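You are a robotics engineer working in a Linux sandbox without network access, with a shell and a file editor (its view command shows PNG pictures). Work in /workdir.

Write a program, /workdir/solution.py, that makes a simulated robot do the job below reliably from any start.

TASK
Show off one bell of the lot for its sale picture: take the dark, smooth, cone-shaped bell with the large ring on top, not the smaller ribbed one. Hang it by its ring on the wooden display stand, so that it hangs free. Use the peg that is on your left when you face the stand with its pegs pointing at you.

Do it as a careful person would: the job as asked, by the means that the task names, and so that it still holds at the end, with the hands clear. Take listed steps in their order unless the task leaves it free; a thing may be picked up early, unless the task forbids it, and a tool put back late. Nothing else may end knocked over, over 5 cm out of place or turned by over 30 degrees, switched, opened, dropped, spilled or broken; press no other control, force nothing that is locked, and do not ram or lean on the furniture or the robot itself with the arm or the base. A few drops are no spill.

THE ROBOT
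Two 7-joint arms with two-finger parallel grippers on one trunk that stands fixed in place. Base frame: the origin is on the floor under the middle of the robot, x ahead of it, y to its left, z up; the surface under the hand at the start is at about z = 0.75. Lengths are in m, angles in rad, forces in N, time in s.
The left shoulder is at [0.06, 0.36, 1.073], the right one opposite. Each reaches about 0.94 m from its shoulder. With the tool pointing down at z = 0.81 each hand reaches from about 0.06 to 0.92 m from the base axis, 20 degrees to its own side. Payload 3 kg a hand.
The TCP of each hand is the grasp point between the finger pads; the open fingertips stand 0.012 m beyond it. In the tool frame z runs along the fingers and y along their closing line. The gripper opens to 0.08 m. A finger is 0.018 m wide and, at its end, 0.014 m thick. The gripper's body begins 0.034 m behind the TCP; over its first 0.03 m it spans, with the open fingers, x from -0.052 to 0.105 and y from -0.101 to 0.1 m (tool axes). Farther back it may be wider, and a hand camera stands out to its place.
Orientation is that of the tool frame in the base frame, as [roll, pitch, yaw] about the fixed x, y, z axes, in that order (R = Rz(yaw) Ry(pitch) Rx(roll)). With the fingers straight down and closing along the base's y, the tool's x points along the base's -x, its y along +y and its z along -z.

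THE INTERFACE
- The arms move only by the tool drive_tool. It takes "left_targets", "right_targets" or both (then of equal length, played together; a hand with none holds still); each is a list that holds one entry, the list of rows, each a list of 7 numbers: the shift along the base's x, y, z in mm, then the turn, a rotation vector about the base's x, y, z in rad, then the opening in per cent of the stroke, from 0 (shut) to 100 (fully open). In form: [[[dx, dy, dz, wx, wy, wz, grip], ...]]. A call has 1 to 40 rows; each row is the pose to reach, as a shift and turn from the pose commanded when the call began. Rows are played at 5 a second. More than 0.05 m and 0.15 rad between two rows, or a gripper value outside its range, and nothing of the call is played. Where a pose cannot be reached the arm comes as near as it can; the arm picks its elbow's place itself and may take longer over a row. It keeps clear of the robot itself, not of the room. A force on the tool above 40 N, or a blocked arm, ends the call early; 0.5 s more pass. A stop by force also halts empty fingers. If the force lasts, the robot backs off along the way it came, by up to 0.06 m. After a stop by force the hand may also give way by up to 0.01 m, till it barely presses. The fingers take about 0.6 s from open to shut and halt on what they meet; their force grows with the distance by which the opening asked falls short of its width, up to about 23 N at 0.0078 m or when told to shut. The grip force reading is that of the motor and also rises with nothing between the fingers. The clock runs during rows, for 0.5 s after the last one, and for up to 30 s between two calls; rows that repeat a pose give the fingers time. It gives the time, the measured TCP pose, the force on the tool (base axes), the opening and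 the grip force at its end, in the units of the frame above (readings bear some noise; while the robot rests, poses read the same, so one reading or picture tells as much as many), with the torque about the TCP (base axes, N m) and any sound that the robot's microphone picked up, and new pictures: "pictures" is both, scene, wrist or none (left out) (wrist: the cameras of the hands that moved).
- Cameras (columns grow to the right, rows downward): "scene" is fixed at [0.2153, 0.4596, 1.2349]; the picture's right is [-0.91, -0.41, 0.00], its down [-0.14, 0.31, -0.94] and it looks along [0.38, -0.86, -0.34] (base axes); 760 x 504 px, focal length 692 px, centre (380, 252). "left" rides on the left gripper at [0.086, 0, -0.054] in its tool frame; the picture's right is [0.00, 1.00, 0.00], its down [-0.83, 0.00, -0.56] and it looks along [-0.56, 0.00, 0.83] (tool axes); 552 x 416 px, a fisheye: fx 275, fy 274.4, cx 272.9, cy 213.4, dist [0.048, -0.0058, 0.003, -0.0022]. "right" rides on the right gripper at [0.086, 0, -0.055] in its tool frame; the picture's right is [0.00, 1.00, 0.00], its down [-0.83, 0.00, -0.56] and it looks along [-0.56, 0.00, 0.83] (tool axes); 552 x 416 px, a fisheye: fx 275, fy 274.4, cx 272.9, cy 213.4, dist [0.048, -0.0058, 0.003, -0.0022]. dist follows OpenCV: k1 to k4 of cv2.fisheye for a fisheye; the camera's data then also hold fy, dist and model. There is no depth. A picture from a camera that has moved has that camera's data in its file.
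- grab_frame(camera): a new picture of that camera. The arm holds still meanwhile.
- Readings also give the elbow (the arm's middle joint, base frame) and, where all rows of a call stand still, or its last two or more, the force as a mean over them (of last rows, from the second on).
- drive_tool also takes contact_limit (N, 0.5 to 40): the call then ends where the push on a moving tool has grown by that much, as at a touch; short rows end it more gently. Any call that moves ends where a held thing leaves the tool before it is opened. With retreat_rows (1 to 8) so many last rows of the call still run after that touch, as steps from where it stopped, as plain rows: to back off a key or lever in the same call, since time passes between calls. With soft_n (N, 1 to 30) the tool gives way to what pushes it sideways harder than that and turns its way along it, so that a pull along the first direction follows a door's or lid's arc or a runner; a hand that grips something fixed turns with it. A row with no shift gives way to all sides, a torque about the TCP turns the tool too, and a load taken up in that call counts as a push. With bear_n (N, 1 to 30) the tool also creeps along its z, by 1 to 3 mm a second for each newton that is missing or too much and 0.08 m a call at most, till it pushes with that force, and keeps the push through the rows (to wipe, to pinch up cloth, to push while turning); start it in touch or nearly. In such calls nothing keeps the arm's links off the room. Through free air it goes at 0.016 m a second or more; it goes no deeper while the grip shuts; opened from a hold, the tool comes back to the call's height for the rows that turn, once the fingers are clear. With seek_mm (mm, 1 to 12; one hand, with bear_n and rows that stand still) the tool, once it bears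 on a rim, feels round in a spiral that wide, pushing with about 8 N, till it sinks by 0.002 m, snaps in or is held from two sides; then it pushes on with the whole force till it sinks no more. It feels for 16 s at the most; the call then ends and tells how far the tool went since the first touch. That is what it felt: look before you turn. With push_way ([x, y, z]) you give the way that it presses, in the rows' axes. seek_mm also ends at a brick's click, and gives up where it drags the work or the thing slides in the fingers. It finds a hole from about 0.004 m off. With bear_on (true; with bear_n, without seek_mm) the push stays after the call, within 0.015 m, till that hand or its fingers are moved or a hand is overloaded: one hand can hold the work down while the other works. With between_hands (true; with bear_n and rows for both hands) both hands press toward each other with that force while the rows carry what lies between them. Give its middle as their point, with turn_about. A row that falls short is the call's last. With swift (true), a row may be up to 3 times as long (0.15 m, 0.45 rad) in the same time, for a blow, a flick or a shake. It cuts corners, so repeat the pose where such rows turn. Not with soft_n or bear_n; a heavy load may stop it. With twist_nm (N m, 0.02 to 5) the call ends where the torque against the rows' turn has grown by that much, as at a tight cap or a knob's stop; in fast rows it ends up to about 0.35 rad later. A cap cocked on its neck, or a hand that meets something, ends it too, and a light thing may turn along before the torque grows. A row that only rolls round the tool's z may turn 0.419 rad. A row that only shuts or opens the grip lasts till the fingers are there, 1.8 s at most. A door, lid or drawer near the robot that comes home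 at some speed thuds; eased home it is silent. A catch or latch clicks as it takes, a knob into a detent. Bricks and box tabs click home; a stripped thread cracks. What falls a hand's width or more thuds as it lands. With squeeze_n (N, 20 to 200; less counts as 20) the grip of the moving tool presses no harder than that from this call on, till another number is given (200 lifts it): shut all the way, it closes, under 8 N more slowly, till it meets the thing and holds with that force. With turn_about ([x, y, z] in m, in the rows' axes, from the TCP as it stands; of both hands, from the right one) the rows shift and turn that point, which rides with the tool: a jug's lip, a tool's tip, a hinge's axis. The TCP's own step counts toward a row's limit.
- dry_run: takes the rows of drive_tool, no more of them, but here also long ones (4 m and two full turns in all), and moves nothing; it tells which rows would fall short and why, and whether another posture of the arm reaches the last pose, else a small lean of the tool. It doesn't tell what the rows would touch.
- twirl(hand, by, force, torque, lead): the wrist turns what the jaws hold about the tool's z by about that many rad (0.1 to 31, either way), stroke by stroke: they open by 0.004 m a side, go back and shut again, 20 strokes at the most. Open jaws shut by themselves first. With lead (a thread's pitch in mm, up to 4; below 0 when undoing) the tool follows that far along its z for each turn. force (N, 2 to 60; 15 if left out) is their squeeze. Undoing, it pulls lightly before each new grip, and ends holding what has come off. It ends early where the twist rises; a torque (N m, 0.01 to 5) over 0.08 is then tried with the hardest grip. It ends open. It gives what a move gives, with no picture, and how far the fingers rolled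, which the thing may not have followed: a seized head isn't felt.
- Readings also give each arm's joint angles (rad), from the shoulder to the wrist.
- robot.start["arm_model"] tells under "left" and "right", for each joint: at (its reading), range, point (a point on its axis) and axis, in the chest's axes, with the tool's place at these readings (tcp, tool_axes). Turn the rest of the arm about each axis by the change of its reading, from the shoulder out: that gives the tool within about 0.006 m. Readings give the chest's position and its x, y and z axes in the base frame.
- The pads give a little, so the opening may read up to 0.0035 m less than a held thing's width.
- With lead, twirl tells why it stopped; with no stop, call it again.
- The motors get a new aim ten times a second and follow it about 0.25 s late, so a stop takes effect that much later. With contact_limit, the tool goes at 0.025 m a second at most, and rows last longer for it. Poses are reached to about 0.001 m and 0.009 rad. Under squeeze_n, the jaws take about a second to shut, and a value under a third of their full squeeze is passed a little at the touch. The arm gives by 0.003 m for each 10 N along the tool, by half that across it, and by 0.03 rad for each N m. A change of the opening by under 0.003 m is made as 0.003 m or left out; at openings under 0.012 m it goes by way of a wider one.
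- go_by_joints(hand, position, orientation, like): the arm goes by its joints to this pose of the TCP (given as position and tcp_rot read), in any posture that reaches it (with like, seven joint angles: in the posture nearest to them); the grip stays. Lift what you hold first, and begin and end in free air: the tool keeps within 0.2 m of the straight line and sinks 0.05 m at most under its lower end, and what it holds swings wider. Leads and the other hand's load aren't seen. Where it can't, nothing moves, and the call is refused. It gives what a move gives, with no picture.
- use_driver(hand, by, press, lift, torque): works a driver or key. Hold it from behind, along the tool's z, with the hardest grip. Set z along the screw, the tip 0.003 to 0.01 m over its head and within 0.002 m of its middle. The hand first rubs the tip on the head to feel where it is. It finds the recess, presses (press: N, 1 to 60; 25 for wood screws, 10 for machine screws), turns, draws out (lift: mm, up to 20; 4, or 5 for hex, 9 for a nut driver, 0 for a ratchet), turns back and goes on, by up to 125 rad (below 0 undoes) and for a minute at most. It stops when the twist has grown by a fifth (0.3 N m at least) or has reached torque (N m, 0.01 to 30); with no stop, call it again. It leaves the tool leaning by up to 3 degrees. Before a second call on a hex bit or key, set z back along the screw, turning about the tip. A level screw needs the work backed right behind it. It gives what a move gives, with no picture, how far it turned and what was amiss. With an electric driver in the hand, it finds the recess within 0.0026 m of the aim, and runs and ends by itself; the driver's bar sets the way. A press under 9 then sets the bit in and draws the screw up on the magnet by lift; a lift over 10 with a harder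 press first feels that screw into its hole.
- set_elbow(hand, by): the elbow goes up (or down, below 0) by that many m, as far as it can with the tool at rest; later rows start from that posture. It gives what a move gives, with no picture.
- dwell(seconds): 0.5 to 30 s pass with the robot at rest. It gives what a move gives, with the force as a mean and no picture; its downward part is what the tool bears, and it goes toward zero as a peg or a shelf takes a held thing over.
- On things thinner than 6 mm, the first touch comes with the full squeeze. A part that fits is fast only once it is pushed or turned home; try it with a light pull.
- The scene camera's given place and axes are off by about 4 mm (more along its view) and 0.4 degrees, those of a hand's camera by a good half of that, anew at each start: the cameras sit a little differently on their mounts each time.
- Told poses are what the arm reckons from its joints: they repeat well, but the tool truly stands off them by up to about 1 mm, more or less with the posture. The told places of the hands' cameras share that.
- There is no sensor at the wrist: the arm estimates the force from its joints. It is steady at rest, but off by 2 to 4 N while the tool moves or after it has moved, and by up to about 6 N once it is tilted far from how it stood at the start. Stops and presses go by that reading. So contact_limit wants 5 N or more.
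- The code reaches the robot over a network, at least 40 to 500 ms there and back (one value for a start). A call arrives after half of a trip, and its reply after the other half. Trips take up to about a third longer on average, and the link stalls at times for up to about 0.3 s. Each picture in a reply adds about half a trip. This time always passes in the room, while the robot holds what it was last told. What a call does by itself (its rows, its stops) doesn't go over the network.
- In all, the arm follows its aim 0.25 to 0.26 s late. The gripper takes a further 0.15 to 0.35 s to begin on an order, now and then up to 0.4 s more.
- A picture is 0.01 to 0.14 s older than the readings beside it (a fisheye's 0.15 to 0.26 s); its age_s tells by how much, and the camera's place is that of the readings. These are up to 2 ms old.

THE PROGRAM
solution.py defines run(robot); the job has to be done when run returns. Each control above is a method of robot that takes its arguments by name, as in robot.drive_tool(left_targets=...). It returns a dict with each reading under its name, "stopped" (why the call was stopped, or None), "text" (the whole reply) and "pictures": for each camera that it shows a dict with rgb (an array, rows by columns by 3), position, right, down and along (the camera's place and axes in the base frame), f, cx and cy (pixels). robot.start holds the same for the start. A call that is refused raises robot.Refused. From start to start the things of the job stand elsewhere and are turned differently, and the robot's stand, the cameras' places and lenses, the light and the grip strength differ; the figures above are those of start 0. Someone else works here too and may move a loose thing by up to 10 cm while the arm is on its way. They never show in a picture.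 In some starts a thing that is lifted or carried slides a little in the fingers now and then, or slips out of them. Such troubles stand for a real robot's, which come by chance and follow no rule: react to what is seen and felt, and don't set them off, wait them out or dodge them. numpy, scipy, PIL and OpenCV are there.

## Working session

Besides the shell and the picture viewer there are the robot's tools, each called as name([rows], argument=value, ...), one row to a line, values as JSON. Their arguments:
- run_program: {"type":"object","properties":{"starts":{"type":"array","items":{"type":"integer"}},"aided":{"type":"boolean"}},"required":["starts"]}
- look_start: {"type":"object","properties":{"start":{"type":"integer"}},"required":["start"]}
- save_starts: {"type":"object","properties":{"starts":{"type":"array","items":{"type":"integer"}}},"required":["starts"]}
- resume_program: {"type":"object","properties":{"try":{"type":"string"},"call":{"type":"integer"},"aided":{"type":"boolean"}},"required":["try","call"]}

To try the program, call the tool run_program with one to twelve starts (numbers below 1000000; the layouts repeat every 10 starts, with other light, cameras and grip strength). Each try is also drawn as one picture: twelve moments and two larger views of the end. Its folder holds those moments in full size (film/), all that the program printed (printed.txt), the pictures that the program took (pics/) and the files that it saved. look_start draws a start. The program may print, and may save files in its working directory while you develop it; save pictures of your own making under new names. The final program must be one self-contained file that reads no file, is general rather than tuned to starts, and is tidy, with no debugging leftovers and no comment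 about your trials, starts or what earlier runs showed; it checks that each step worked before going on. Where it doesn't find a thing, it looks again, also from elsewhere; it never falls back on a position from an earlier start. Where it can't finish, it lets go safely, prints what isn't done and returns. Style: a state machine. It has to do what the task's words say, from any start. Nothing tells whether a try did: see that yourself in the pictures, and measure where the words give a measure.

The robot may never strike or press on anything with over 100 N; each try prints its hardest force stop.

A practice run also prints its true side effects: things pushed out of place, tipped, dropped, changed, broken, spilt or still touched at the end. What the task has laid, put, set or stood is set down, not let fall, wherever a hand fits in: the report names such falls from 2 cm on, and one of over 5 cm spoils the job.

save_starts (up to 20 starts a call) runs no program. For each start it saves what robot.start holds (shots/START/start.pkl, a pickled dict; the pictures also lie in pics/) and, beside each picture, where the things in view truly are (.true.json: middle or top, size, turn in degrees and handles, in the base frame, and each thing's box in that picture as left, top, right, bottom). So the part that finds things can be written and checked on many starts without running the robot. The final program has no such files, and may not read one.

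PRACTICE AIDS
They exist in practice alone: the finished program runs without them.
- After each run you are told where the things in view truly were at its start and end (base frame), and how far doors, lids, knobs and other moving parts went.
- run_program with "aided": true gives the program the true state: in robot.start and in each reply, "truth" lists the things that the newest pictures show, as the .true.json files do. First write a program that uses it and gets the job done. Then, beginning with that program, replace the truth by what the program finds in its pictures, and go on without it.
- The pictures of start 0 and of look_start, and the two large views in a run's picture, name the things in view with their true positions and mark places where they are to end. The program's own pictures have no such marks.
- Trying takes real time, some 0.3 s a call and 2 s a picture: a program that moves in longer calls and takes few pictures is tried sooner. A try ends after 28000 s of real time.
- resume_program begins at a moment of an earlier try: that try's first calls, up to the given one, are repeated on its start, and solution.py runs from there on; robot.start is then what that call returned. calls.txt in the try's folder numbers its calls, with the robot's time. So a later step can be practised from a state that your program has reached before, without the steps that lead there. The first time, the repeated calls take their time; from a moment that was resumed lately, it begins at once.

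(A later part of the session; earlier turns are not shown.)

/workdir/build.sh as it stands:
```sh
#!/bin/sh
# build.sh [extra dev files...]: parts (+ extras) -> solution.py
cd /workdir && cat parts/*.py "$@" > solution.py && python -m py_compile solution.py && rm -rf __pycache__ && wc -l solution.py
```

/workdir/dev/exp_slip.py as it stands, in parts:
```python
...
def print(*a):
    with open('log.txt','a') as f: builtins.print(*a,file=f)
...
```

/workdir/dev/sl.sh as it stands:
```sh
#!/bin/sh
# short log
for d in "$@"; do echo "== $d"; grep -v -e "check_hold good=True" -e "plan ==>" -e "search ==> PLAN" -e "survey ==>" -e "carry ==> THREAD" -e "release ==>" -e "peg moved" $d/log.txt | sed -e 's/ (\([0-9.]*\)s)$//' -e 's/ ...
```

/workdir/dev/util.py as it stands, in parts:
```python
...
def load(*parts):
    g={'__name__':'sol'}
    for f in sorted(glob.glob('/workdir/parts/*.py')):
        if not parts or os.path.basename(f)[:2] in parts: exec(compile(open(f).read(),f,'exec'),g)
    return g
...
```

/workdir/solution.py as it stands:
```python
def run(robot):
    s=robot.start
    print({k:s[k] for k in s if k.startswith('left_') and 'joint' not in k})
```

```bash
cd /workdir && ./build.sh && cmp solution.py runs/029_start100/solution.py && echo same; cat > dev/story.py <<'E'
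"""story.py RUN...: hand-camera track of an unaided try, from its pictures and calls"""
import sys,glob,json
for r in sys.argv[1:]:
    calls=[l.split() for l in open(f'/workdir/runs/{r}/calls.txt')]
    d=[(c[0],c[1],round(float(c[1])-float(calls[i-1][1]),1)) for i,c in enumerate(calls) if c[3]=='dwell']
    print(r,len(calls),'calls; dwells (call,t,len):',d)
E
python dev/story.py $(cd runs; ls -d 029_*)
```

```text
1913 solution.py
same
029_start100 170 calls; dwells (call,t,len): [('46', '98.4', 1.6), ('167', '378.3', 2.7)]
029_start101 50 calls; dwells (call,t,len): [('47', '98.5', 2.6)]
029_start102 51 calls; dwells (call,t,len): [('47', '97.6', 2.6)]
029_start103 141 calls; dwells (call,t,len): [('97', '231.6', 1.6), ('139', '325.1', 2.7)]
029_start104 84 calls; dwells (call,t,len): [('44', '109.9', 1.9), ('80', '202.6', 3.0)]
029_start105 80 calls; dwells (call,t,len): [('44', '94.2', 1.6), ('78', '169.3', 2.6)]
029_start106 608 calls; dwells (call,t,len): [('55', '129.5', 1.7), ('57', '134.2', 2.6)]
029_start107 150 calls; dwells (call,t,len): [('144', '372.6', 1.9), ('147', '379.8', 2.8)]
029_start108 48 calls; dwells (call,t,len): [('46', '96.9', 2.6)]
029_start109 47 calls; dwells (call,t,len): [('45', '94.4', 2.6)]
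```

View /workdir/runs/029_start107/film.png

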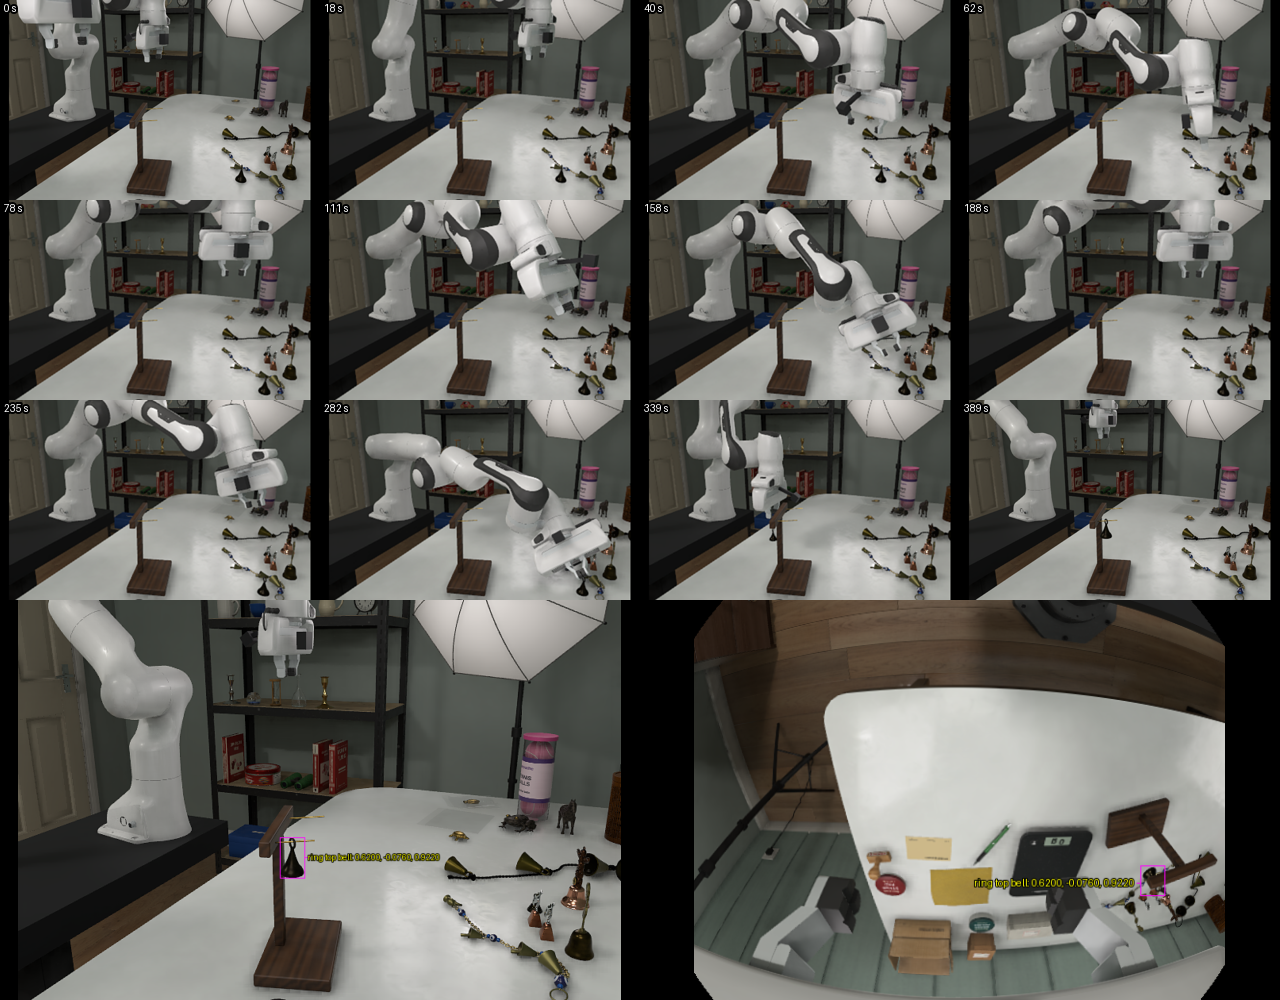

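```bash
cd /workdir && cp solution.py /workdir/dev/good_029.py && ./build.sh dev/hooks.py dev/trace.py
```

```text
1990 solution.py
```

run_program(starts=[110,111,112,113,114,115,116,117,118,119])

```text
start 110: the program ran to its end; ended at 172 s after 77 calls; force stops 0; side effects: none; picture: runs/033_start110/film.png
truly, at the start (base frame, m): ring top bell middle [0.756, -0.051, 0.774], turned 89.0 degrees; left peg of the display stand top [0.464, -0.335, 0.939], turned 34.0 degrees; display stand middle [0.505, -0.306, 0.849], turned 34.0 degrees; tiny string bell middle [0.663, 0.055, 0.761], turned to 0.1 degrees (shut 0.0, open 360.0); tiny chain bell middle [0.675, -0.083, 0.756], turned to 0.0 degrees (shut 0.0, open 360.0); postal scale tare button middle [0.544, -0.585, 0.769], slid to -0.0 (shut 0.0, open 0.002); mini cow bell clip jaw middle [0.804, -0.099, 0.793], turned to -0.0 degrees (shut 0.0, open 32.0); mini cow bell clip middle [0.809, -0.098, 0.787], turned to -0.6 degrees (shut -55.0, open 55.0); small string bell middle [0.79, 0.115, 0.764], turned to -3.0 degrees (shut 0.0, open 360.0); ribbed bell middle [0.805, -0.053, 0.766], turned -42.0 degrees; postal scale middle [0.63, -0.53, 0.759], turned -90.0 degrees; mini cow bell clip jaw middle [0.822, -0.136, 0.793], turned to -0.0 degrees (shut 0.0, open 32.0); totem pole bell middle [0.867, -0.001, 0.802], turned -69.0 degrees; small chain bell clapper middle [0.713, -0.184, 0.753], turned to 0.0 degrees (shut -26.0, open 26.0); small chain bell middle [0.726, -0.181, 0.756], turned to -0.2 degrees (shut 0.0, open 360.0); mini cow bell middle [0.807, -0.099, 0.762], turned -81.0 degrees
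truly, at the end (base frame, m): ring top bell middle [0.465, -0.337, 0.922], turned 41.0 degrees; left peg of the display stand top [0.464, -0.335, 0.939], turned 34.0 degrees; display stand middle [0.505, -0.306, 0.849], turned 34.0 degrees; postal scale tare button middle [0.544, -0.585, 0.769], slid to -0.0 (shut 0.0, open 0.002); large poly bag middle [0.612, 0.394, 0.752]; ball can lid middle [0.779, 0.485, 0.957], turned -55.0 degrees
truly, parts that move: tiny string bell turns from 0 (shut) to 360 (open) degrees: 0.1 at the start, 0.1 to 0.1 on the way, 0.1 at the end; tiny chain bell turns from 0 (shut) to 360 (open) degrees: 0 at the start, 0 to 0 on the way, 0 at the end; postal scale tare button slides from 0 (shut) to 2 (open) mm: -0 at the start, -0 to -0 on the way, -0 at the end; mini cow bell clip jaw turns from 0 (shut) to 32 (open) degrees: -0 at the start, -0 to -0 on the way, -0 at the end; mini cow bell clip turns from -55 (shut) to 55 (open) degrees: -0.6 at the start, -0.6 to -0.6 on the way, -0.6 at the end; small string bell turns from 0 (shut) to 360 (open) degrees: -3 at the start, -3 to -3 on the way, -3 at the end; mini cow bell clip jaw turns from 0 (shut) to 32 (open) degrees: -0 at the start, -0 to -0 on the way, -0 at the end; small chain bell clapper turns from -26 (shut) to 26 (open) degrees: 0 at the start, 0 to 0 on the way, 0 at the end
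The bell hangs by its ring on the left peg.

start 111: the program ran to its end; ended at 105 s after 49 calls; force stops 0; side effects: none; picture: runs/033_start111/film.png
truly, at the start (base frame, m): ring top bell middle [0.902, 0.158, 0.774], turned 83.0 degrees; left peg of the display stand top [0.578, -0.152, 0.939], turned 114.0 degrees; display stand middle [0.556, -0.107, 0.849], turned 114.0 degrees; ball can lid middle [0.729, 0.585, 0.957], turned -55.0 degrees; postal scale middle [0.58, -0.43, 0.759], turned -90.0 degrees; makeup brush middle [0.74, -0.32, 0.766], turned -10.0 degrees; tennis ball middle [0.73, 0.583, 0.918], turned -90.0 degrees; brass turtle middle [0.583, 0.361, 0.757], turned -50.0 degrees; postal scale tare button middle [0.494, -0.485, 0.769], slid to -0.0 (shut 0.0, open 0.002); long white box lid middle [0.83, -0.43, 0.795], turned -87.0 degrees; tiny string bell middle [0.613, 0.155, 0.761], turned to 0.1 degrees (shut 0.0, open 360.0); small chain bell clapper middle [0.663, -0.084, 0.753], turned to 0.0 degrees (shut -26.0, open 26.0); small string bell middle [0.74, 0.215, 0.764], turned to -3.0 degrees (shut 0.0, open 360.0); small chain bell middle [0.676, -0.081, 0.756], turned to -0.2 degrees (shut 0.0, open 360.0); tiny string bell clapper middle [0.6, 0.161, 0.755], turned to 0.1 degrees (shut -26.0, open 26.0); bead chain middle [0.792, -0.177, 0.758], turned -90.0 degrees
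truly, at the end (base frame, m): ring top bell middle [0.575, -0.153, 0.921], turned 103.0 degrees; left peg of the display stand top [0.578, -0.152, 0.939], turned 114.0 degrees; postal scale tare button middle [0.494, -0.485, 0.769], slid to -0.0 (shut 0.0, open 0.002); pen middle [0.515, -0.575, 0.755], turned -30.0 degrees; postal scale middle [0.58, -0.43, 0.759], turned -90.0 degrees; large poly bag middle [0.562, 0.494, 0.752]; brass turtle middle [0.583, 0.361, 0.757], turned -50.0 degrees; tennis ball middle [0.73, 0.583, 0.918], turned -90.0 degrees
truly, parts that move: postal scale tare button slides from 0 (shut) to 2 (open) mm: -0 at the start, -0 to -0 on the way, -0 at the end; tiny string bell turns from 0 (shut) to 360 (open) degrees: 0.1 at the start, 0.1 to 0.1 on the way, 0.1 at the end; small chain bell clapper turns from -26 (shut) to 26 (open) degrees: 0 at the start, 0 to 0 on the way, 0 at the end; small string bell turns from 0 (shut) to 360 (open) degrees: -3 at the start, -3 to -3 on the way, -3 at the end; small chain bell turns from 0 (shut) to 360 (open) degrees: -0.2 at the start, -0.2 to -0.2 on the way, -0.2 at the end; tiny string bell clapper turns from -26 (shut) to 26 (open) degrees: 0.1 at the start, 0.1 to 0.1 on the way, 0.1 at the end; medium chain bell clapper turns from -25 (shut) to 25 (open) degrees: 0 at the start, 0 to 0 on the way, 0 at the end; medium chain bell turns from 0 (shut) to 360 (open) degrees: -1.3 at the start, -1.3 to -1.3 on the way, -1.3 at the end
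The bell hangs by its ring on the left peg.

start 112: the program ran to its end; ended at 114 s after 54 calls; force stops 0; side effects: none; picture: runs/033_start112/film.png
truly, at the start (base frame, m): ring top bell middle [0.743, 0.054, 0.774], turned 94.0 degrees; left peg of the display stand top [0.434, -0.011, 0.939], turned 47.0 degrees; tiny string bell middle [0.613, 0.104, 0.761], turned to 0.1 degrees (shut 0.0, open 360.0); tiny string bell clapper middle [0.6, 0.111, 0.755], turned to 0.1 degrees (shut -26.0, open 26.0); brass turtle middle [0.583, 0.311, 0.757], turned -50.0 degrees; display stand middle [0.467, 0.027, 0.849], turned 47.0 degrees; small string bell middle [0.74, 0.165, 0.764], turned to -3.0 degrees (shut 0.0, open 360.0); small string bell clapper middle [0.727, 0.171, 0.756], turned to -5.7 degrees (shut -28.0, open 28.0); ball can lid middle [0.729, 0.535, 0.957], turned -55.0 degrees; tennis ball middle [0.73, 0.533, 0.918], turned -90.0 degrees; small chain bell middle [0.676, -0.131, 0.756], turned to -0.2 degrees (shut 0.0, open 360.0); tiny chain bell middle [0.625, -0.033, 0.756], turned to 0.0 degrees (shut 0.0, open 360.0); postal scale middle [0.58, -0.48, 0.759], turned -90.0 degrees; totem pole bell middle [0.817, 0.049, 0.802], turned -69.0 degrees; large poly bag middle [0.563, 0.444, 0.752]; medium chain bell clapper middle [0.736, -0.155, 0.754], turned to 0.0 degrees (shut -25.0, open 25.0)
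truly, at the end (base frame, m): ring top bell middle [0.433, -0.01, 0.922], turned -130.0 degrees; left peg of the display stand top [0.434, -0.011, 0.939], turned 47.0 degrees; postal scale tare button middle [0.494, -0.535, 0.769], slid to -0.0 (shut 0.0, open 0.002); ball can lid middle [0.729, 0.535, 0.957], turned -55.0 degrees; large poly bag middle [0.563, 0.444, 0.752]; postal scale middle [0.58, -0.48, 0.759], turned -90.0 degrees; tennis ball middle [0.73, 0.533, 0.918], turned -90.0 degrees; pen middle [0.515, -0.625, 0.755], turned -30.0 degrees; brass turtle middle [0.583, 0.311, 0.757], turned -50.0 degrees
truly, parts that move: tiny string bell turns from 0 (shut) to 360 (open) degrees: 0.1 at the start, 0.1 to 0.1 on the way, 0.1 at the end; tiny string bell clapper turns from -26 (shut) to 26 (open) degrees: 0.1 at the start, 0.1 to 0.1 on the way, 0.1 at the end; small string bell turns from 0 (shut) to 360 (open) degrees: -3 at the start, -3 to -3 on the way, -3 at the end; small string bell clapper turns from -28 (shut) to 28 (open) degrees: -5.7 at the start, -5.7 to -5.7 on the way, -5.7 at the end; small chain bell turns from 0 (shut) to 360 (open) degrees: -0.2 at the start, -0.2 to -0.2 on the way, -0.2 at the end; tiny chain bell turns from 0 (shut) to 360 (open) degrees: 0 at the start, 0 to 0 on the way, 0 at the end; medium chain bell clapper turns from -25 (shut) to 25 (open) degrees: 0 at the start, 0 to 0 on the way, 0 at the end; medium chain bell turns from 0 (shut) to 360 (open) degrees: -1.3 at the start, -1.3 to -1.3 on the way, -1.3 at the end
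The bell hangs by its ring on the left peg.

start 113: the program ran to its end; ended at 127 s after 55 calls; force stops 0; side effects: none; picture: runs/033_start113/film.png
truly, at the start (base frame, m): ring top bell middle [0.843, 0.142, 0.774], turned 69.0 degrees; left peg of the display stand top [0.504, 0.054, 0.939], turned -24.0 degrees; brass turtle middle [0.583, 0.311, 0.757], turned -50.0 degrees; mini cow bell clip jaw middle [0.772, -0.086, 0.793], turned to -0.0 degrees (shut 0.0, open 32.0); small chain bell middle [0.676, -0.131, 0.756], turned to -0.2 degrees (shut 0.0, open 360.0); small chain bell clapper middle [0.663, -0.134, 0.753], turned to 0.0 degrees (shut -26.0, open 26.0); mini cow bell clip middle [0.777, -0.085, 0.787], turned to -0.6 degrees (shut -55.0, open 55.0); ball can lid middle [0.729, 0.535, 0.957], turned -55.0 degrees; large poly bag middle [0.563, 0.444, 0.752]; medium chain bell clapper middle [0.736, -0.155, 0.754], turned to 0.0 degrees (shut -25.0, open 25.0); mini cow bell clip jaw middle [0.754, -0.049, 0.793], turned to -0.0 degrees (shut 0.0, open 32.0); medium chain bell middle [0.75, -0.153, 0.757], turned to -1.3 degrees (shut 0.0, open 360.0); mini cow bell clip middle [0.759, -0.048, 0.787], turned to -0.6 degrees (shut -55.0, open 55.0); large chain bell middle [0.783, -0.176, 0.759], turned to 0.3 degrees (shut 0.0, open 360.0); bead chain middle [0.792, -0.227, 0.758], turned -90.0 degrees; flower handle bell middle [0.819, -0.118, 0.804], turned -86.0 degrees
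truly, at the end (base frame, m): ring top bell middle [0.506, 0.059, 0.921], turned -177.0 degrees; left peg of the display stand top [0.504, 0.054, 0.939], turned -24.0 degrees; postal scale tare button middle [0.494, -0.535, 0.769], slid to -0.0 (shut 0.0, open 0.002); ball can lid middle [0.729, 0.535, 0.957], turned -55.0 degrees; large poly bag middle [0.563, 0.444, 0.752]; postal scale middle [0.58, -0.48, 0.759], turned -90.0 degrees; pen middle [0.515, -0.625, 0.755], turned -30.0 degrees; tennis ball middle [0.73, 0.533, 0.918], turned -90.0 degrees; brass turtle middle [0.583, 0.311, 0.757], turned -50.0 degrees
truly, parts that move: mini cow bell clip jaw turns from 0 (shut) to 32 (open) degrees: -0 at the start, -0 to -0 on the way, -0 at the end; small chain bell turns from 0 (shut) to 360 (open) degrees: -0.2 at the start, -0.2 to -0.2 on the way, -0.2 at the end; small chain bell clapper turns from -26 (shut) to 26 (open) degrees: 0 at the start, 0 to 0 on the way, 0 at the end; mini cow bell clip turns from -55 (shut) to 55 (open) degrees: -0.6 at the start, -0.6 to -0.6 on the way, -0.6 at the end; medium chain bell clapper turns from -25 (shut) to 25 (open) degrees: 0 at the start, 0 to 0 on the way, 0 at the end; mini cow bell clip jaw turns from 0 (shut) to 32 (open) degrees: -0 at the start, -0 to -0 on the way, -0 at the end; medium chain bell turns from 0 (shut) to 360 (open) degrees: -1.3 at the start, -1.3 to -1.3 on the way, -1.3 at the end; mini cow bell clip turns from -55 (shut) to 55 (open) degrees: -0.6 at the start, -0.6 to -0.6 on the way, -0.6 at the end
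The bell hangs by its ring on the left peg.

start 114: the program ran to its end; ended at 149 s after 63 calls; force stops 0; side effects: none; picture: runs/033_start114/film.png
truly, at the start (base frame, m): ring top bell middle [0.895, 0.129, 0.774], turned -90.0 degrees; left peg of the display stand top [0.45, 0.034, 0.939], turned 41.0 degrees; makeup brush middle [0.74, -0.37, 0.766], turned -10.0 degrees; small chain bell middle [0.676, -0.131, 0.756], turned to -0.2 degrees (shut 0.0, open 360.0); bead chain middle [0.792, -0.227, 0.758], turned -90.0 degrees; medium chain bell middle [0.75, -0.153, 0.757], turned to -1.3 degrees (shut 0.0, open 360.0); large chain bell middle [0.783, -0.176, 0.759], turned to 0.3 degrees (shut 0.0, open 360.0); postal scale middle [0.58, -0.48, 0.759], turned -90.0 degrees; display stand middle [0.487, 0.068, 0.849], turned 41.0 degrees; mini cow bell clip jaw middle [0.772, -0.086, 0.793], turned to -0.0 degrees (shut 0.0, open 32.0); mini cow bell clip middle [0.777, -0.085, 0.787], turned to -0.6 degrees (shut -55.0, open 55.0); brass turtle middle [0.583, 0.311, 0.757], turned -50.0 degrees; mini cow bell clip jaw middle [0.754, -0.049, 0.793], turned to -0.0 degrees (shut 0.0, open 32.0); long white box lid middle [0.83, -0.48, 0.795], turned -87.0 degrees; flower handle bell middle [0.819, -0.118, 0.804], turned -86.0 degrees; mini cow bell clip middle [0.759, -0.048, 0.787], turned to -0.6 degrees (shut -55.0, open 55.0)
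truly, at the end (base frame, m): ring top bell middle [0.45, 0.034, 0.922], turned -144.0 degrees; left peg of the display stand top [0.45, 0.034, 0.939], turned 41.0 degrees; postal scale tare button middle [0.494, -0.535, 0.769], slid to -0.0 (shut 0.0, open 0.002); ball can lid middle [0.729, 0.535, 0.957], turned -55.0 degrees; large poly bag middle [0.563, 0.444, 0.752]; postal scale middle [0.58, -0.48, 0.759], turned -90.0 degrees; tennis ball middle [0.73, 0.533, 0.918], turned -90.0 degrees; pen middle [0.515, -0.625, 0.755], turned -30.0 degrees; brass turtle middle [0.583, 0.311, 0.757], turned -50.0 degrees
truly, parts that move: small chain bell turns from 0 (shut) to 360 (open) degrees: -0.2 at the start, -0.2 to -0.2 on the way, -0.2 at the end; medium chain bell turns from 0 (shut) to 360 (open) degrees: -1.3 at the start, -1.3 to -1.3 on the way, -1.3 at the end; large chain bell turns from 0 (shut) to 360 (open) degrees: 0.3 at the start, 0.3 to 0.3 on the way, 0.3 at the end; mini cow bell clip jaw turns from 0 (shut) to 32 (open) degrees: -0 at the start, -0 to -0 on the way, -0 at the end; mini cow bell clip turns from -55 (shut) to 55 (open) degrees: -0.6 at the start, -0.6 to -0.6 on the way, -0.6 at the end; mini cow bell clip jaw turns from 0 (shut) to 32 (open) degrees: -0 at the start, -0 to -0 on the way, -0 at the end; mini cow bell clip turns from -55 (shut) to 55 (open) degrees: -0.6 at the start, -0.6 to -0.6 on the way, -0.6 at the end; postal scale tare button slides from 0 (shut) to 2 (open) mm: -0 at the start, -0 to -0 on the way, -0 at the end
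The bell hangs by its ring on the left peg.

start 115: the program ran to its end; ended at 117 s after 54 calls; force stops 0; side effects: none; picture: runs/033_start115/film.png
truly, at the start (base frame, m): ring top bell middle [0.867, -0.264, 0.774], turned -130.0 degrees; left peg of the display stand top [0.461, 0.012, 0.939], turned -7.0 degrees; postal scale middle [0.58, -0.53, 0.759], turned -90.0 degrees; postal scale tare button middle [0.494, -0.585, 0.769], slid to -0.0 (shut 0.0, open 0.002); display stand middle [0.511, 0.007, 0.849], turned -7.0 degrees; pen middle [0.515, -0.675, 0.755], turned -30.0 degrees; small chain bell middle [0.676, -0.181, 0.756], turned to -0.2 degrees (shut 0.0, open 360.0); makeup brush middle [0.74, -0.42, 0.766], turned -10.0 degrees; medium chain bell middle [0.75, -0.203, 0.757], turned to -1.3 degrees (shut 0.0, open 360.0); tiny chain bell middle [0.625, -0.083, 0.756], turned to 0.0 degrees (shut 0.0, open 360.0)
truly, at the end (base frame, m): ring top bell middle [0.462, 0.013, 0.922], turned 174.0 degrees; left peg of the display stand top [0.461, 0.012, 0.939], turned -7.0 degrees; postal scale tare button middle [0.494, -0.585, 0.769], slid to -0.0 (shut 0.0, open 0.002); ball can lid middle [0.729, 0.485, 0.957], turned -55.0 degrees; large poly bag middle [0.562, 0.394, 0.752]; tennis ball middle [0.73, 0.483, 0.918], turned -90.0 degrees; postal scale middle [0.58, -0.53, 0.759], turned -90.0 degrees; brass fish middle [0.569, 0.563, 0.757], turned -70.0 degrees; poly bag with a brass fish middle [0.571, 0.564, 0.755]
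truly, parts that move: postal scale tare button slides from 0 (shut) to 2 (open) mm: -0 at the start, -0 to -0 on the way, -0 at the end; small chain bell turns from 0 (shut) to 360 (open) degrees: -0.2 at the start, -0.2 to -0.2 on the way, -0.2 at the end; medium chain bell turns from 0 (shut) to 360 (open) degrees: -1.3 at the start, -1.3 to -1.3 on the way, -1.3 at the end; tiny chain bell turns from 0 (shut) to 360 (open) degrees: 0 at the start, 0 to 0 on the way, 0 at the end; tiny string bell turns from 0 (shut) to 360 (open) degrees: 0.1 at the start, 0.1 to 0.1 on the way, 0.1 at the end; mini cow bell clip jaw turns from 0 (shut) to 32 (open) degrees: -0 at the start, -0 to -0 on the way, -0 at the end; mini cow bell clip turns from -55 (shut) to 55 (open) degrees: -0.6 at the start, -0.6 to -0.6 on the way, -0.6 at the end; mini cow bell clip jaw turns from 0 (shut) to 32 (open) degrees: -0 at the start, -0 to -0 on the way, -0 at the end
The bell hangs by its ring on the left peg.

start 116: the program ran to its end; ended at 229 s after 93 calls; force stops 0; side effects: none; picture: runs/033_start116/film.png
truly, at the start (base frame, m): ring top bell middle [0.77, 0.202, 0.774], turned -93.0 degrees; left peg of the display stand top [0.429, -0.057, 0.939], turned -43.0 degrees; display stand middle [0.467, -0.09, 0.849], turned -43.0 degrees; brass turtle middle [0.583, 0.311, 0.757], turned -50.0 degrees; ball can lid middle [0.729, 0.535, 0.957], turned -55.0 degrees; small chain bell middle [0.676, -0.131, 0.756], turned to -0.2 degrees (shut 0.0, open 360.0); tiny chain bell middle [0.625, -0.033, 0.756], turned to 0.0 degrees (shut 0.0, open 360.0); tennis ball middle [0.73, 0.533, 0.918], turned -90.0 degrees; tiny string bell middle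 [0.613, 0.104, 0.761], turned to 0.1 degrees (shut 0.0, open 360.0); large poly bag middle [0.563, 0.444, 0.752]; medium chain bell clapper middle [0.736, -0.155, 0.754], turned to 0.0 degrees (shut -25.0, open 25.0); mini cow bell clip jaw middle [0.754, -0.049, 0.793], turned to -0.0 degrees (shut 0.0, open 32.0); mini cow bell clip jaw middle [0.772, -0.086, 0.793], turned to -0.0 degrees (shut 0.0, open 32.0); medium chain bell middle [0.75, -0.153, 0.757], turned to -1.3 degrees (shut 0.0, open 360.0); mini cow bell clip middle [0.759, -0.048, 0.787], turned to -0.6 degrees (shut -55.0, open 55.0); mini cow bell clip middle [0.777, -0.085, 0.787], turned to -0.6 degrees (shut -55.0, open 55.0)
truly, at the end (base frame, m): ring top bell middle [0.43, -0.056, 0.922], turned 137.0 degrees; left peg of the display stand top [0.429, -0.057, 0.939], turned -43.0 degrees; postal scale tare button middle [0.494, -0.535, 0.769], slid to -0.0 (shut 0.0, open 0.002); ball can lid middle [0.729, 0.535, 0.957], turned -55.0 degrees; large poly bag middle [0.563, 0.444, 0.752]; postal scale middle [0.58, -0.48, 0.759], turned -90.0 degrees; tennis ball middle [0.73, 0.533, 0.918], turned -90.0 degrees; pen middle [0.515, -0.625, 0.755], turned -30.0 degrees; brass turtle middle [0.583, 0.311, 0.757], turned -50.0 degrees
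truly, parts that move: small chain bell turns from 0 (shut) to 360 (open) degrees: -0.2 at the start, -0.2 to -0.2 on the way, -0.2 at the end; tiny chain bell turns from 0 (shut) to 360 (open) degrees: 0 at the start, 0 to 0 on the way, 0 at the end; tiny string bell turns from 0 (shut) to 360 (open) degrees: 0.1 at the start, 0.1 to 0.1 on the way, 0.1 at the end; medium chain bell clapper turns from -25 (shut) to 25 (open) degrees: 0 at the start, 0 to 0 on the way, 0 at the end; mini cow bell clip jaw turns from 0 (shut) to 32 (open) degrees: -0 at the start, -0 to -0 on the way, -0 at the end; mini cow bell clip jaw turns from 0 (shut) to 32 (open) degrees: -0 at the start, -0 to -0 on the way, -0 at the end; medium chain bell turns from 0 (shut) to 360 (open) degrees: -1.3 at the start, -1.3 to -1.3 on the way, -1.3 at the end; mini cow bell clip turns from -55 (shut) to 55 (open) degrees: -0.6 at the start, -0.6 to -0.6 on the way, -0.6 at the end
The bell hangs by its ring on the left peg.

start 117: the program ran to its end; ended at 96 s after 47 calls; force stops 0; side effects: none; picture: runs/033_start117/film.png
truly, at the start (base frame, m): ring top bell middle [0.843, 0.061, 0.774], turned 98.0 degrees; left peg of the display stand top [0.623, -0.074, 0.939], turned 104.0 degrees; postal scale tare button middle [0.644, -0.285, 0.769], slid to -0.0 (shut 0.0, open 0.002); display stand middle [0.609, -0.026, 0.849], turned 104.0 degrees; postal scale middle [0.73, -0.23, 0.759], turned -90.0 degrees; tiny chain bell middle [0.775, 0.217, 0.756], turned to 0.0 degrees (shut 0.0, open 360.0); pen middle [0.665, -0.375, 0.755], turned -30.0 degrees; small chain bell clapper middle [0.813, 0.116, 0.753], turned to 0.0 degrees (shut -26.0, open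 26.0); small chain bell middle [0.826, 0.119, 0.756], turned to -0.2 degrees (shut 0.0, open 360.0); tiny string bell middle [0.763, 0.354, 0.761], turned to 0.1 degrees (shut 0.0, open 360.0); mini cow bell clip jaw middle [0.904, 0.201, 0.793], turned to -0.0 degrees (shut 0.0, open 32.0); mini cow bell clip middle [0.909, 0.202, 0.787], turned to -0.6 degrees (shut -55.0, open 55.0); mini cow bell clip jaw middle [0.922, 0.164, 0.793], turned to -0.0 degrees (shut 0.0, open 32.0); mini cow bell clip middle [0.927, 0.165, 0.787], turned to -0.6 degrees (shut -55.0, open 55.0); medium chain bell clapper middle [0.886, 0.095, 0.754], turned to 0.0 degrees (shut -25.0, open 25.0); mini cow bell middle [0.907, 0.201, 0.762], turned -81.0 degrees
truly, at the end (base frame, m): ring top bell middle [0.623, -0.074, 0.922], turned 108.0 degrees; left peg of the display stand top [0.623, -0.074, 0.939], turned 104.0 degrees
truly, parts that move: postal scale tare button slides from 0 (shut) to 2 (open) mm: -0 at the start, -0 to -0 on the way, -0 at the end; tiny chain bell turns from 0 (shut) to 360 (open) degrees: 0 at the start, 0 to 0 on the way, 0 at the end; small chain bell clapper turns from -26 (shut) to 26 (open) degrees: 0 at the start, 0 to 0 on the way, 0 at the end; small chain bell turns from 0 (shut) to 360 (open) degrees: -0.2 at the start, -0.2 to -0.2 on the way, -0.2 at the end; tiny string bell turns from 0 (shut) to 360 (open) degrees: 0.1 at the start, 0.1 to 0.1 on the way, 0.1 at the end; mini cow bell clip jaw turns from 0 (shut) to 32 (open) degrees: -0 at the start, -0 to -0 on the way, -0 at the end; mini cow bell clip turns from -55 (shut) to 55 (open) degrees: -0.6 at the start, -0.6 to -0.6 on the way, -0.6 at the end; mini cow bell clip jaw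 turns from 0 (shut) to 32 (open) degrees: -0 at the start, -0 to -0 on the way, -0 at the end
The bell hangs by its ring on the left peg.

start 118: the program ran to its end; ended at 141 s after 65 calls; force stops 0; side effects: none; picture: runs/033_start118/film.png
truly, at the start (base frame, m): ring top bell middle [0.701, 0.081, 0.774], turned -123.0 degrees; left peg of the display stand top [0.545, -0.069, 0.939], turned -107.0 degrees; postal scale middle [0.58, -0.43, 0.759], turned -90.0 degrees; display stand middle [0.532, -0.117, 0.849], turned -107.0 degrees; postal scale tare button middle [0.494, -0.485, 0.769], slid to -0.0 (shut 0.0, open 0.002); makeup brush middle [0.74, -0.32, 0.766], turned -10.0 degrees; small chain bell clapper middle [0.663, -0.084, 0.753], turned to 0.0 degrees (shut -26.0, open 26.0); tiny string bell middle [0.613, 0.155, 0.761], turned to 0.1 degrees (shut 0.0, open 360.0); small chain bell middle [0.676, -0.081, 0.756], turned to -0.2 degrees (shut 0.0, open 360.0); tiny string bell clapper middle [0.6, 0.161, 0.755], turned to 0.1 degrees (shut -26.0, open 26.0); long white box lid middle [0.83, -0.43, 0.795], turned -87.0 degrees; bead chain middle [0.792, -0.177, 0.758], turned -90.0 degrees; medium chain bell clapper middle [0.736, -0.105, 0.754], turned to 0.0 degrees (shut -25.0, open 25.0); medium chain bell middle [0.75, -0.103, 0.757], turned to -1.3 degrees (shut 0.0, open 360.0); large chain bell middle [0.783, -0.126, 0.759], turned to 0.3 degrees (shut 0.0, open 360.0); pen middle [0.515, -0.575, 0.755], turned -30.0 degrees
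truly, at the end (base frame, m): ring top bell middle [0.547, -0.069, 0.922], turned -109.0 degrees; left peg of the display stand top [0.545, -0.069, 0.939], turned -107.0 degrees; postal scale tare button middle [0.494, -0.485, 0.769], slid to -0.0 (shut 0.0, open 0.002); pen middle [0.515, -0.575, 0.755], turned -30.0 degrees; postal scale middle [0.58, -0.43, 0.759], turned -90.0 degrees; large poly bag middle [0.562, 0.494, 0.752]; brass turtle middle [0.583, 0.361, 0.757], turned -50.0 degrees; tennis ball middle [0.73, 0.583, 0.918], turned -90.0 degrees
truly, parts that move: postal scale tare button slides from 0 (shut) to 2 (open) mm: -0 at the start, -0 to -0 on the way, -0 at the end; small chain bell clapper turns from -26 (shut) to 26 (open) degrees: 0 at the start, 0 to 0 on the way, 0 at the end; tiny string bell turns from 0 (shut) to 360 (open) degrees: 0.1 at the start, 0.1 to 0.1 on the way, 0.1 at the end; small chain bell turns from 0 (shut) to 360 (open) degrees: -0.2 at the start, -0.2 to -0.2 on the way, -0.2 at the end; tiny string bell clapper turns from -26 (shut) to 26 (open) degrees: 0.1 at the start, 0.1 to 0.1 on the way, 0.1 at the end; medium chain bell clapper turns from -25 (shut) to 25 (open) degrees: 0 at the start, 0 to 0 on the way, 0 at the end; medium chain bell turns from 0 (shut) to 360 (open) degrees: -1.3 at the start, -1.3 to -1.3 on the way, -1.3 at the end; large chain bell turns from 0 (shut) to 360 (open) degrees: 0.3 at the start, 0.3 to 0.3 on the way, 0.3 at the end
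The bell hangs by its ring on the left peg.

start 119: the program ran to its end; ended at 105 s after 47 calls; force stops 0; side effects: none; picture: runs/033_start119/film.png
truly, at the start (base frame, m): ring top bell middle [0.784, 0.141, 0.774], turned 107.0 degrees; left peg of the display stand top [0.587, 0.045, 0.939], turned -115.0 degrees; ball can lid middle [0.729, 0.535, 0.957], turned -55.0 degrees; brass turtle middle [0.583, 0.311, 0.757], turned -50.0 degrees; tennis ball middle [0.73, 0.533, 0.918], turned -90.0 degrees; large poly bag middle [0.563, 0.444, 0.752]; tiny string bell middle [0.613, 0.104, 0.761], turned to 0.1 degrees (shut 0.0, open 360.0); iron frog figurine middle [0.698, 0.44, 0.767], turned -120.0 degrees; display stand middle [0.567, -0.001, 0.849], turned -115.0 degrees; tennis ball can middle [0.729, 0.535, 0.854], turned -55.0 degrees; small string bell middle [0.74, 0.165, 0.764], turned to -2.9 degrees (shut 0.0, open 360.0); iron horse figurine middle [0.807, 0.449, 0.792], turned -78.0 degrees; small chain bell middle [0.676, -0.131, 0.756], turned to -0.2 degrees (shut 0.0, open 360.0); tiny chain bell middle [0.625, -0.033, 0.756], turned to 0.0 degrees (shut 0.0, open 360.0); tennis ball middle [0.73, 0.533, 0.786], turned -90.0 degrees; mini cow bell clip jaw middle [0.754, -0.049, 0.793], turned to -0.0 degrees (shut 0.0, open 32.0)
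truly, at the end (base frame, m): ring top bell middle [0.589, 0.044, 0.922], turned 64.0 degrees; left peg of the display stand top [0.587, 0.045, 0.939], turned -115.0 degrees; postal scale tare button middle [0.494, -0.535, 0.769], slid to -0.0 (shut 0.0, open 0.002); ball can lid middle [0.729, 0.535, 0.957], turned -55.0 degrees; large poly bag middle [0.563, 0.444, 0.752]; postal scale middle [0.58, -0.48, 0.759], turned -90.0 degrees; tennis ball middle [0.73, 0.533, 0.918], turned -90.0 degrees; pen middle [0.515, -0.625, 0.755], turned -30.0 degrees; brass turtle middle [0.583, 0.311, 0.757], turned -50.0 degrees; brass fish middle [0.569, 0.612, 0.757], turned -70.0 degrees
truly, parts that move: tiny string bell turns from 0 (shut) to 360 (open) degrees: 0.1 at the start, 0.1 to 0.1 on the way, 0.1 at the end; small string bell turns from 0 (shut) to 360 (open) degrees: -2.9 at the start, -2.9 to -1.6 on the way, -1.6 at the end; small chain bell turns from 0 (shut) to 360 (open) degrees: -0.2 at the start, -0.2 to -0.2 on the way, -0.2 at the end; tiny chain bell turns from 0 (shut) to 360 (open) degrees: 0 at the start, 0 to 0 on the way, 0 at the end; mini cow bell clip jaw turns from 0 (shut) to 32 (open) degrees: -0 at the start, -0 to -0 on the way, -0 at the end; mini cow bell clip jaw turns from 0 (shut) to 32 (open) degrees: -0 at the start, -0 to -0 on the way, -0 at the end; mini cow bell clip jaw turns from 0 (shut) to 32 (open) degrees: -0 at the start, -0 to -0 on the way, -0 at the end; postal scale tare button slides from 0 (shut) to 2 (open) mm: -0 at the start, -0 to -0 on the way, -0 at the end
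The bell hangs by its ring on the left peg.
```

```bash
cd /workdir && for s in 110 113 116 118 119; do dev/sl.sh runs/033_start$s | grep -v -e 'spot .*None' -e calibrate -e propped | cut -c1-150 | head -24; done
```

```text
== runs/033_start110
[24] inspect spot [ 0.756 -0.05 ] -> [756.2 -50.8 750. ] tilt 0
[24] grasp right RING_EDGES HANG cost 0.46 pick 0.40 pitch 0 roll 0 yaw 177 in [-0.   -0.    0.07]
[37] setback the bell was not where it had been seen
[37] take ==> SEARCH t=75 right w=0.0358 
[50] inspect spot [0.816 0.019] -> [815.4  18.4 750. ] tilt 1
[50] grasp left RING_EDGES HANG cost 1.50 pick 1.38 pitch -24 roll -1 yaw 171 in [0.   0.   0.07]
[64] take ==> CARRY t=131 left w=0.0137 
[64] route held: 36 rows, bell low mm 8 8 8 8 8 8 8 8 8 15 32 59 88 122 189 206 202 168
[69] thread ==> RELEASE t=152 left w=0.0137 
[74] hanging_bell 0.94 [0.94 1.   0.81] depth 25.1 miss [-0.4 -0.5 -4.5]
[74] verify ==> DONE t=161 left w=0.0358 
[77] finish DONE
== runs/033_start113
[23] inspect spot [0.841 0.141] -> [842.  140.7 750. ] tilt 0
[23] grasp left RING_EDGES HANG cost 3.08 pick 2.68 pitch 25 roll -12 yaw -40 in [-0.07  0.02  0.13]
[29] grasp left RING_EDGES HANG cost 3.04 pick 2.64 pitch 25 roll -12 yaw -40 in [-0.07  0.02  0.13]
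[43] take ==> CARRY t=89 left w=0.0134 
[43] route held: 31 rows, bell low mm 8 22 23 8 9 8 8 8 8 8 8 8 8 41 105 154
[49] thread ==> RELEASE t=112 left w=0.0134 
[54] hanging_bell 0.97 [0.97 1.   0.97] depth 29.4 miss [-0.6 -0.2 -2.1]
[54] verify ==> DONE t=122 left w=0.0364 
[55] finish DONE
== runs/033_start116
[25] inspect spot [0.77  0.202] -> [770.1 201.8 750. ] tilt 0
[25] grasp left RING_EDGES HANG cost 1.00 pick 0.82 pitch -5 roll 12 yaw 4 in [-0.    0.01  0.07]
[31] setback the bell was not where it had been seen
[31] take ==> SEARCH t=73 left w=0.0363 
[43] inspect spot [0.716 0.246] -> [716.  245.9 750. ] tilt 0
[43] grasp left RING_EDGES HANG cost 0.32 pick 0.16 pitch -0 roll -0 yaw -6 in [-0.   -0.    0.07]
[54] take ==> CARRY t=121 left w=0.0139 
[54] route held: 26 rows, bell low mm 8 8 8 8 8 8 8 8 8 8 11 79 127
  [55] STOP stopped in row 19 (left hand): the held thing left the tool
  dropped near [ 0.286 -0.1    0.795] w 0.0119
[55] carry raised Dropped: the bell slipped out of the fingers
[57] recover ==> SEARCH t=140 left w=0.0218 
[69] inspect spot [ 0.307 -0.053] -> [306.9 -53.1 750. ] tilt 0
[69] grasp left RING_EDGES HANG cost 0.15 pick 0.00 pitch -0 roll -0 yaw -53 in [-0.   -0.    0.07]
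[81] take ==> CARRY t=192 left w=0.0139 
[81] route held: 24 rows, bell low mm 8 8 8 8 8 8 8 8 8 44 107 122
[87] thread ==> RELEASE t=214 left w=0.0139 
[92] hanging_bell 0.99 [0.98 1.   1.  ] depth 26.0 miss [ 0.1 -0.2 -1.7]
[92] verify ==> DONE t=224 left w=0.0358 
[93] finish DONE
== runs/033_start118
[26] inspect spot [0.7   0.081] -> [700.   80.8 750. ] tilt 0
[26] grasp left RING_EDGES HANG cost 0.31 pick 0.25 pitch -0 roll 0 yaw -35 in [0.   0.   0.07]
[31] setback the bell was not where it had been seen
[31] take ==> SEARCH t=62 left w=0.0357 
[43] inspect spot [0.618 0.088] -> [617.9  88.5 750. ] tilt 0
[43] grasp left RING_EDGES HANG cost 0.11 pick 0.05 pitch -0 roll -0 yaw -33 in [-0.   -0.    0.07]
[54] take ==> CARRY t=109 left w=0.0141 
[54] route held: 17 rows, bell low mm 8 8 8 8 8 12 70 116 156
[59] thread ==> RELEASE t=128 left w=0.0141 
[64] hanging_bell 0.98 [0.98 1.   1.  ] depth 26.5 miss [ 0.  -0.2 -1.7]
[64] verify ==> DONE t=137 left w=0.0357 
[65] finish DONE
== runs/033_start119
[23] inspect spot [0.783 0.141] -> [783.4 141.  750. ] tilt 0
[23] grasp left RING_EDGES HANG cost 1.80 pick 1.66 pitch 10 roll 22 yaw 11 in [-0.    0.03  0.06]
[36] take ==> CARRY t=71 left w=0.0135 
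[36] route held: 27 rows, bell low mm 38 22 12 23 23 8 8 8 8 8 8 42 111 155
[41] thread ==> RELEASE t=92 left w=0.0135 
[46] hanging_bell 0.90 [0.86 1.   0.96] depth 27.7 miss [ 0.9 -0.1 -1.2]
[46] verify ==> DONE t=101 left w=0.0365 
[47] finish DONE
```

```bash
cd /workdir && grep -H "verify ==> DONE" runs/02[3-7]_start*/log.txt | sed 's/runs.//; s/.log.txt.*TRUE//' | cut -c1-80; python - <<'E'
import pickle,glob
for f in sorted(glob.glob('/workdir/runs/02[56]_start*/calls.pkl')):
    c=pickle.load(open(f,'rb')); out=[]; t=0
    for n,k,r in c[-8:]:
        if isinstance(r,dict):
            t=r.get('time_s',t)
            for b in r.get('truth',[]) or []:
                if b['name']=='ring top bell': out.append('%s %.0fs y%.0f t%s'%(n[:5],t,b['yaw'],b.get('tilt')))
    print(f.split('/')[-2],out[-5:])
E
```

```text
023_start13 [0.504, 0.055, 0.922] y156 t0 (0.1s)
024_start17 [0.621, -0.075, 0.921] y104 t1 (0.1s)
025_start22 [0.433, -0.009, 0.922] y52 t1 (0.1s)
025_start30 [0.463, -0.334, 0.922] y34 t1 (0.1s)
025_start32 [0.433, -0.009, 0.921] y-135 t0 (0.1s)
025_start34 [0.449, 0.036, 0.922] y-139 t0 (0.1s)
025_start35 [0.461, 0.013, 0.922] y173 t0 (0.1s)
025_start37 [0.623, -0.074, 0.922] y106 t1 (0.1s)
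025_start38 [0.546, -0.069, 0.922] y-102 t1 (0.1s)
025_start39 [0.587, 0.044, 0.922] y63 t0 (0.1s)
025_start43 [0.505, 0.056, 0.921] y-22 t0 (0.1s)
026_start46 [0.431, -0.056, 0.921] y-43 t0 (0.1s)
026_start51 [0.576, -0.154, 0.922] y101 t0 (0.1s)
026_start53 [0.505, 0.055, 0.922] y162 t1 (0.1s)
026_start54 [0.449, 0.036, 0.922] y-146 t1 (0.1s)
026_start57 [0.622, -0.075, 0.922] y113 t0 (0.1s)
026_start61 [0.577, -0.153, 0.922] y112 t1 (0.1s)
026_start63 [0.498, 0.039, 0.923] y15 t1 (0.1s)
027_start44 [0.448, 0.037, 0.921] y43 t0 (0.1s)
025_start22 ['dwell 140s y52 t1', 'grab_ 140s y52 t1', 'drive 144s y52 t1', 'drive 148s y52 t1', 'drive 150s y52 t1']
025_start30 ['drive 153s y34 t1', 'dwell 156s y34 t1', 'grab_ 156s y34 t1', 'drive 160s y34 t1', 'drive 162s y34 t1']
025_start32 ['dwell 106s y-135 t0', 'grab_ 106s y-135 t0', 'drive 111s y-135 t0', 'drive 115s y-135 t0', 'drive 117s y-135 t0']
025_start34 ['dwell 112s y-139 t0', 'grab_ 112s y-139 t0', 'drive 117s y-139 t0', 'drive 121s y-139 t0', 'drive 123s y-139 t0']
025_start35 ['drive 121s y173 t0', 'drive 123s y173 t0', 'dwell 126s y173 t0', 'grab_ 126s y173 t0', 'drive 130s y173 t0']
025_start37 ['drive 99s y106 t1', 'dwell 102s y106 t1', 'grab_ 102s y106 t1', 'drive 107s y106 t1', 'drive 111s y106 t1']
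025_start38 ['drive 153s y-102 t1', 'drive 155s y-102 t1', 'dwell 157s y-102 t1', 'grab_ 157s y-102 t1', 'drive 161s y-102 t1']
025_start39 ['drive 86s y63 t0', 'drive 88s y63 t0', 'dwell 90s y63 t0', 'grab_ 90s y63 t0', 'drive 94s y63 t0']
025_start41 ['set_e 706s y-96 t100', 'dwell 708s y-96 t100', 'drive 710s y-96 t100', 'set_e 712s y-96 t100', 'set_e 714s y-96 t100']
025_start43 ['drive 104s y-22 t0', 'drive 105s y-22 t0', 'dwell 108s y-22 t0', 'grab_ 108s y-22 t0', 'drive 111s y-22 t0']
026_start44 ['grab_ 380s y0 t0', 'drive 384s y0 t0', 'grab_ 384s y0 t0', 'drive 394s y0 t0', 'drive 397s y0 t0']
026_start46 ['drive 150s y-43 t0', 'drive 152s y-43 t0', 'dwell 154s y-43 t0', 'grab_ 154s y-43 t0', 'drive 158s y-43 t0']
026_start51 ['drive 98s y101 t0', 'dwell 101s y101 t0', 'grab_ 101s y101 t0', 'drive 105s y101 t0', 'drive 108s y101 t0']
026_start53 ['drive 193s y162 t1', 'drive 194s y162 t1', 'dwell 197s y162 t1', 'grab_ 197s y162 t1', 'drive 200s y162 t1']
026_start54 ['dwell 114s y-146 t1', 'grab_ 114s y-146 t1', 'drive 118s y-146 t1', 'drive 122s y-146 t1', 'drive 124s y-146 t1']
026_start57 ['drive 136s y113 t0', 'dwell 139s y113 t0', 'grab_ 139s y113 t0', 'drive 143s y113 t0', 'drive 147s y113 t0']
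026_start61 ['drive 111s y112 t1', 'dwell 113s y112 t1', 'grab_ 113s y112 t1', 'drive 118s y112 t1', 'drive 121s y112 t1']
026_start63 ['drive 117s y15 t1', 'drive 119s y15 t1', 'dwell 122s y15 t1', 'grab_ 122s y15 t1', 'drive 126s y15 t1']
```

```bash
cd /workdir && ./build.sh && cmp solution.py runs/029_start100/solution.py && echo "same as the 029 build"; grep -n -i -E "open\(|pickle|truth|debug|todo|trial|start ?[0-9]|earlier run|print\(|import " solution.py; python -m pyflakes solution.py 2>&1 | head; sed -n 1,32p solution.py
```

```text
1913 solution.py
same as the 029 build
8:import contextlib
9:import functools
10:import itertools
11:import math
12:from collections import namedtuple
13:from enum import Enum, auto
15:import cv2
16:import numpy as np
17:from scipy import ndimage
18:from scipy.interpolate import PchipInterpolator
19:from scipy.spatial.transform import Rotation
1908:        print("The bell hangs by its ring on the left peg." if done
python3.13: No module named pyflakes
"""Hang the ring-top bell by its ring on the left peg of the display stand.

The hand cameras fit outline models of the bell and the stand, and carve a
height map of everything else. The ring is pinched edge to edge, which leaves
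its hole free, and is threaded onto the peg. A bell that lies on its side is
first taken by its rim and stood up. Lengths are in m, angles in rad.
"""
import contextlib
import functools
import itertools
import math
from collections import namedtuple
from enum import Enum, auto

import cv2
import numpy as np
from scipy import ndimage
from scipy.interpolate import PchipInterpolator
from scipy.spatial.transform import Rotation

TABLE_Z = 0.75
FREE_Z = 1.04                         # a tool at this height clears all that is on the table
WORK_LO = np.array([0.14, -0.90])     # the part of the table that is mapped
WORK_HI = np.array([1.24, 0.90])
STROKE = 0.08                         # the gripper's full opening
FINGERTIP = 0.012                     # how far the fingertips stand beyond the TCP
FINGER_HALF_WIDTH = 0.009
LEAST_HELD_WIDTH = 0.0012
X, Y, Z = np.eye(3)


# ---------------------------------------------------------------- geometry
```

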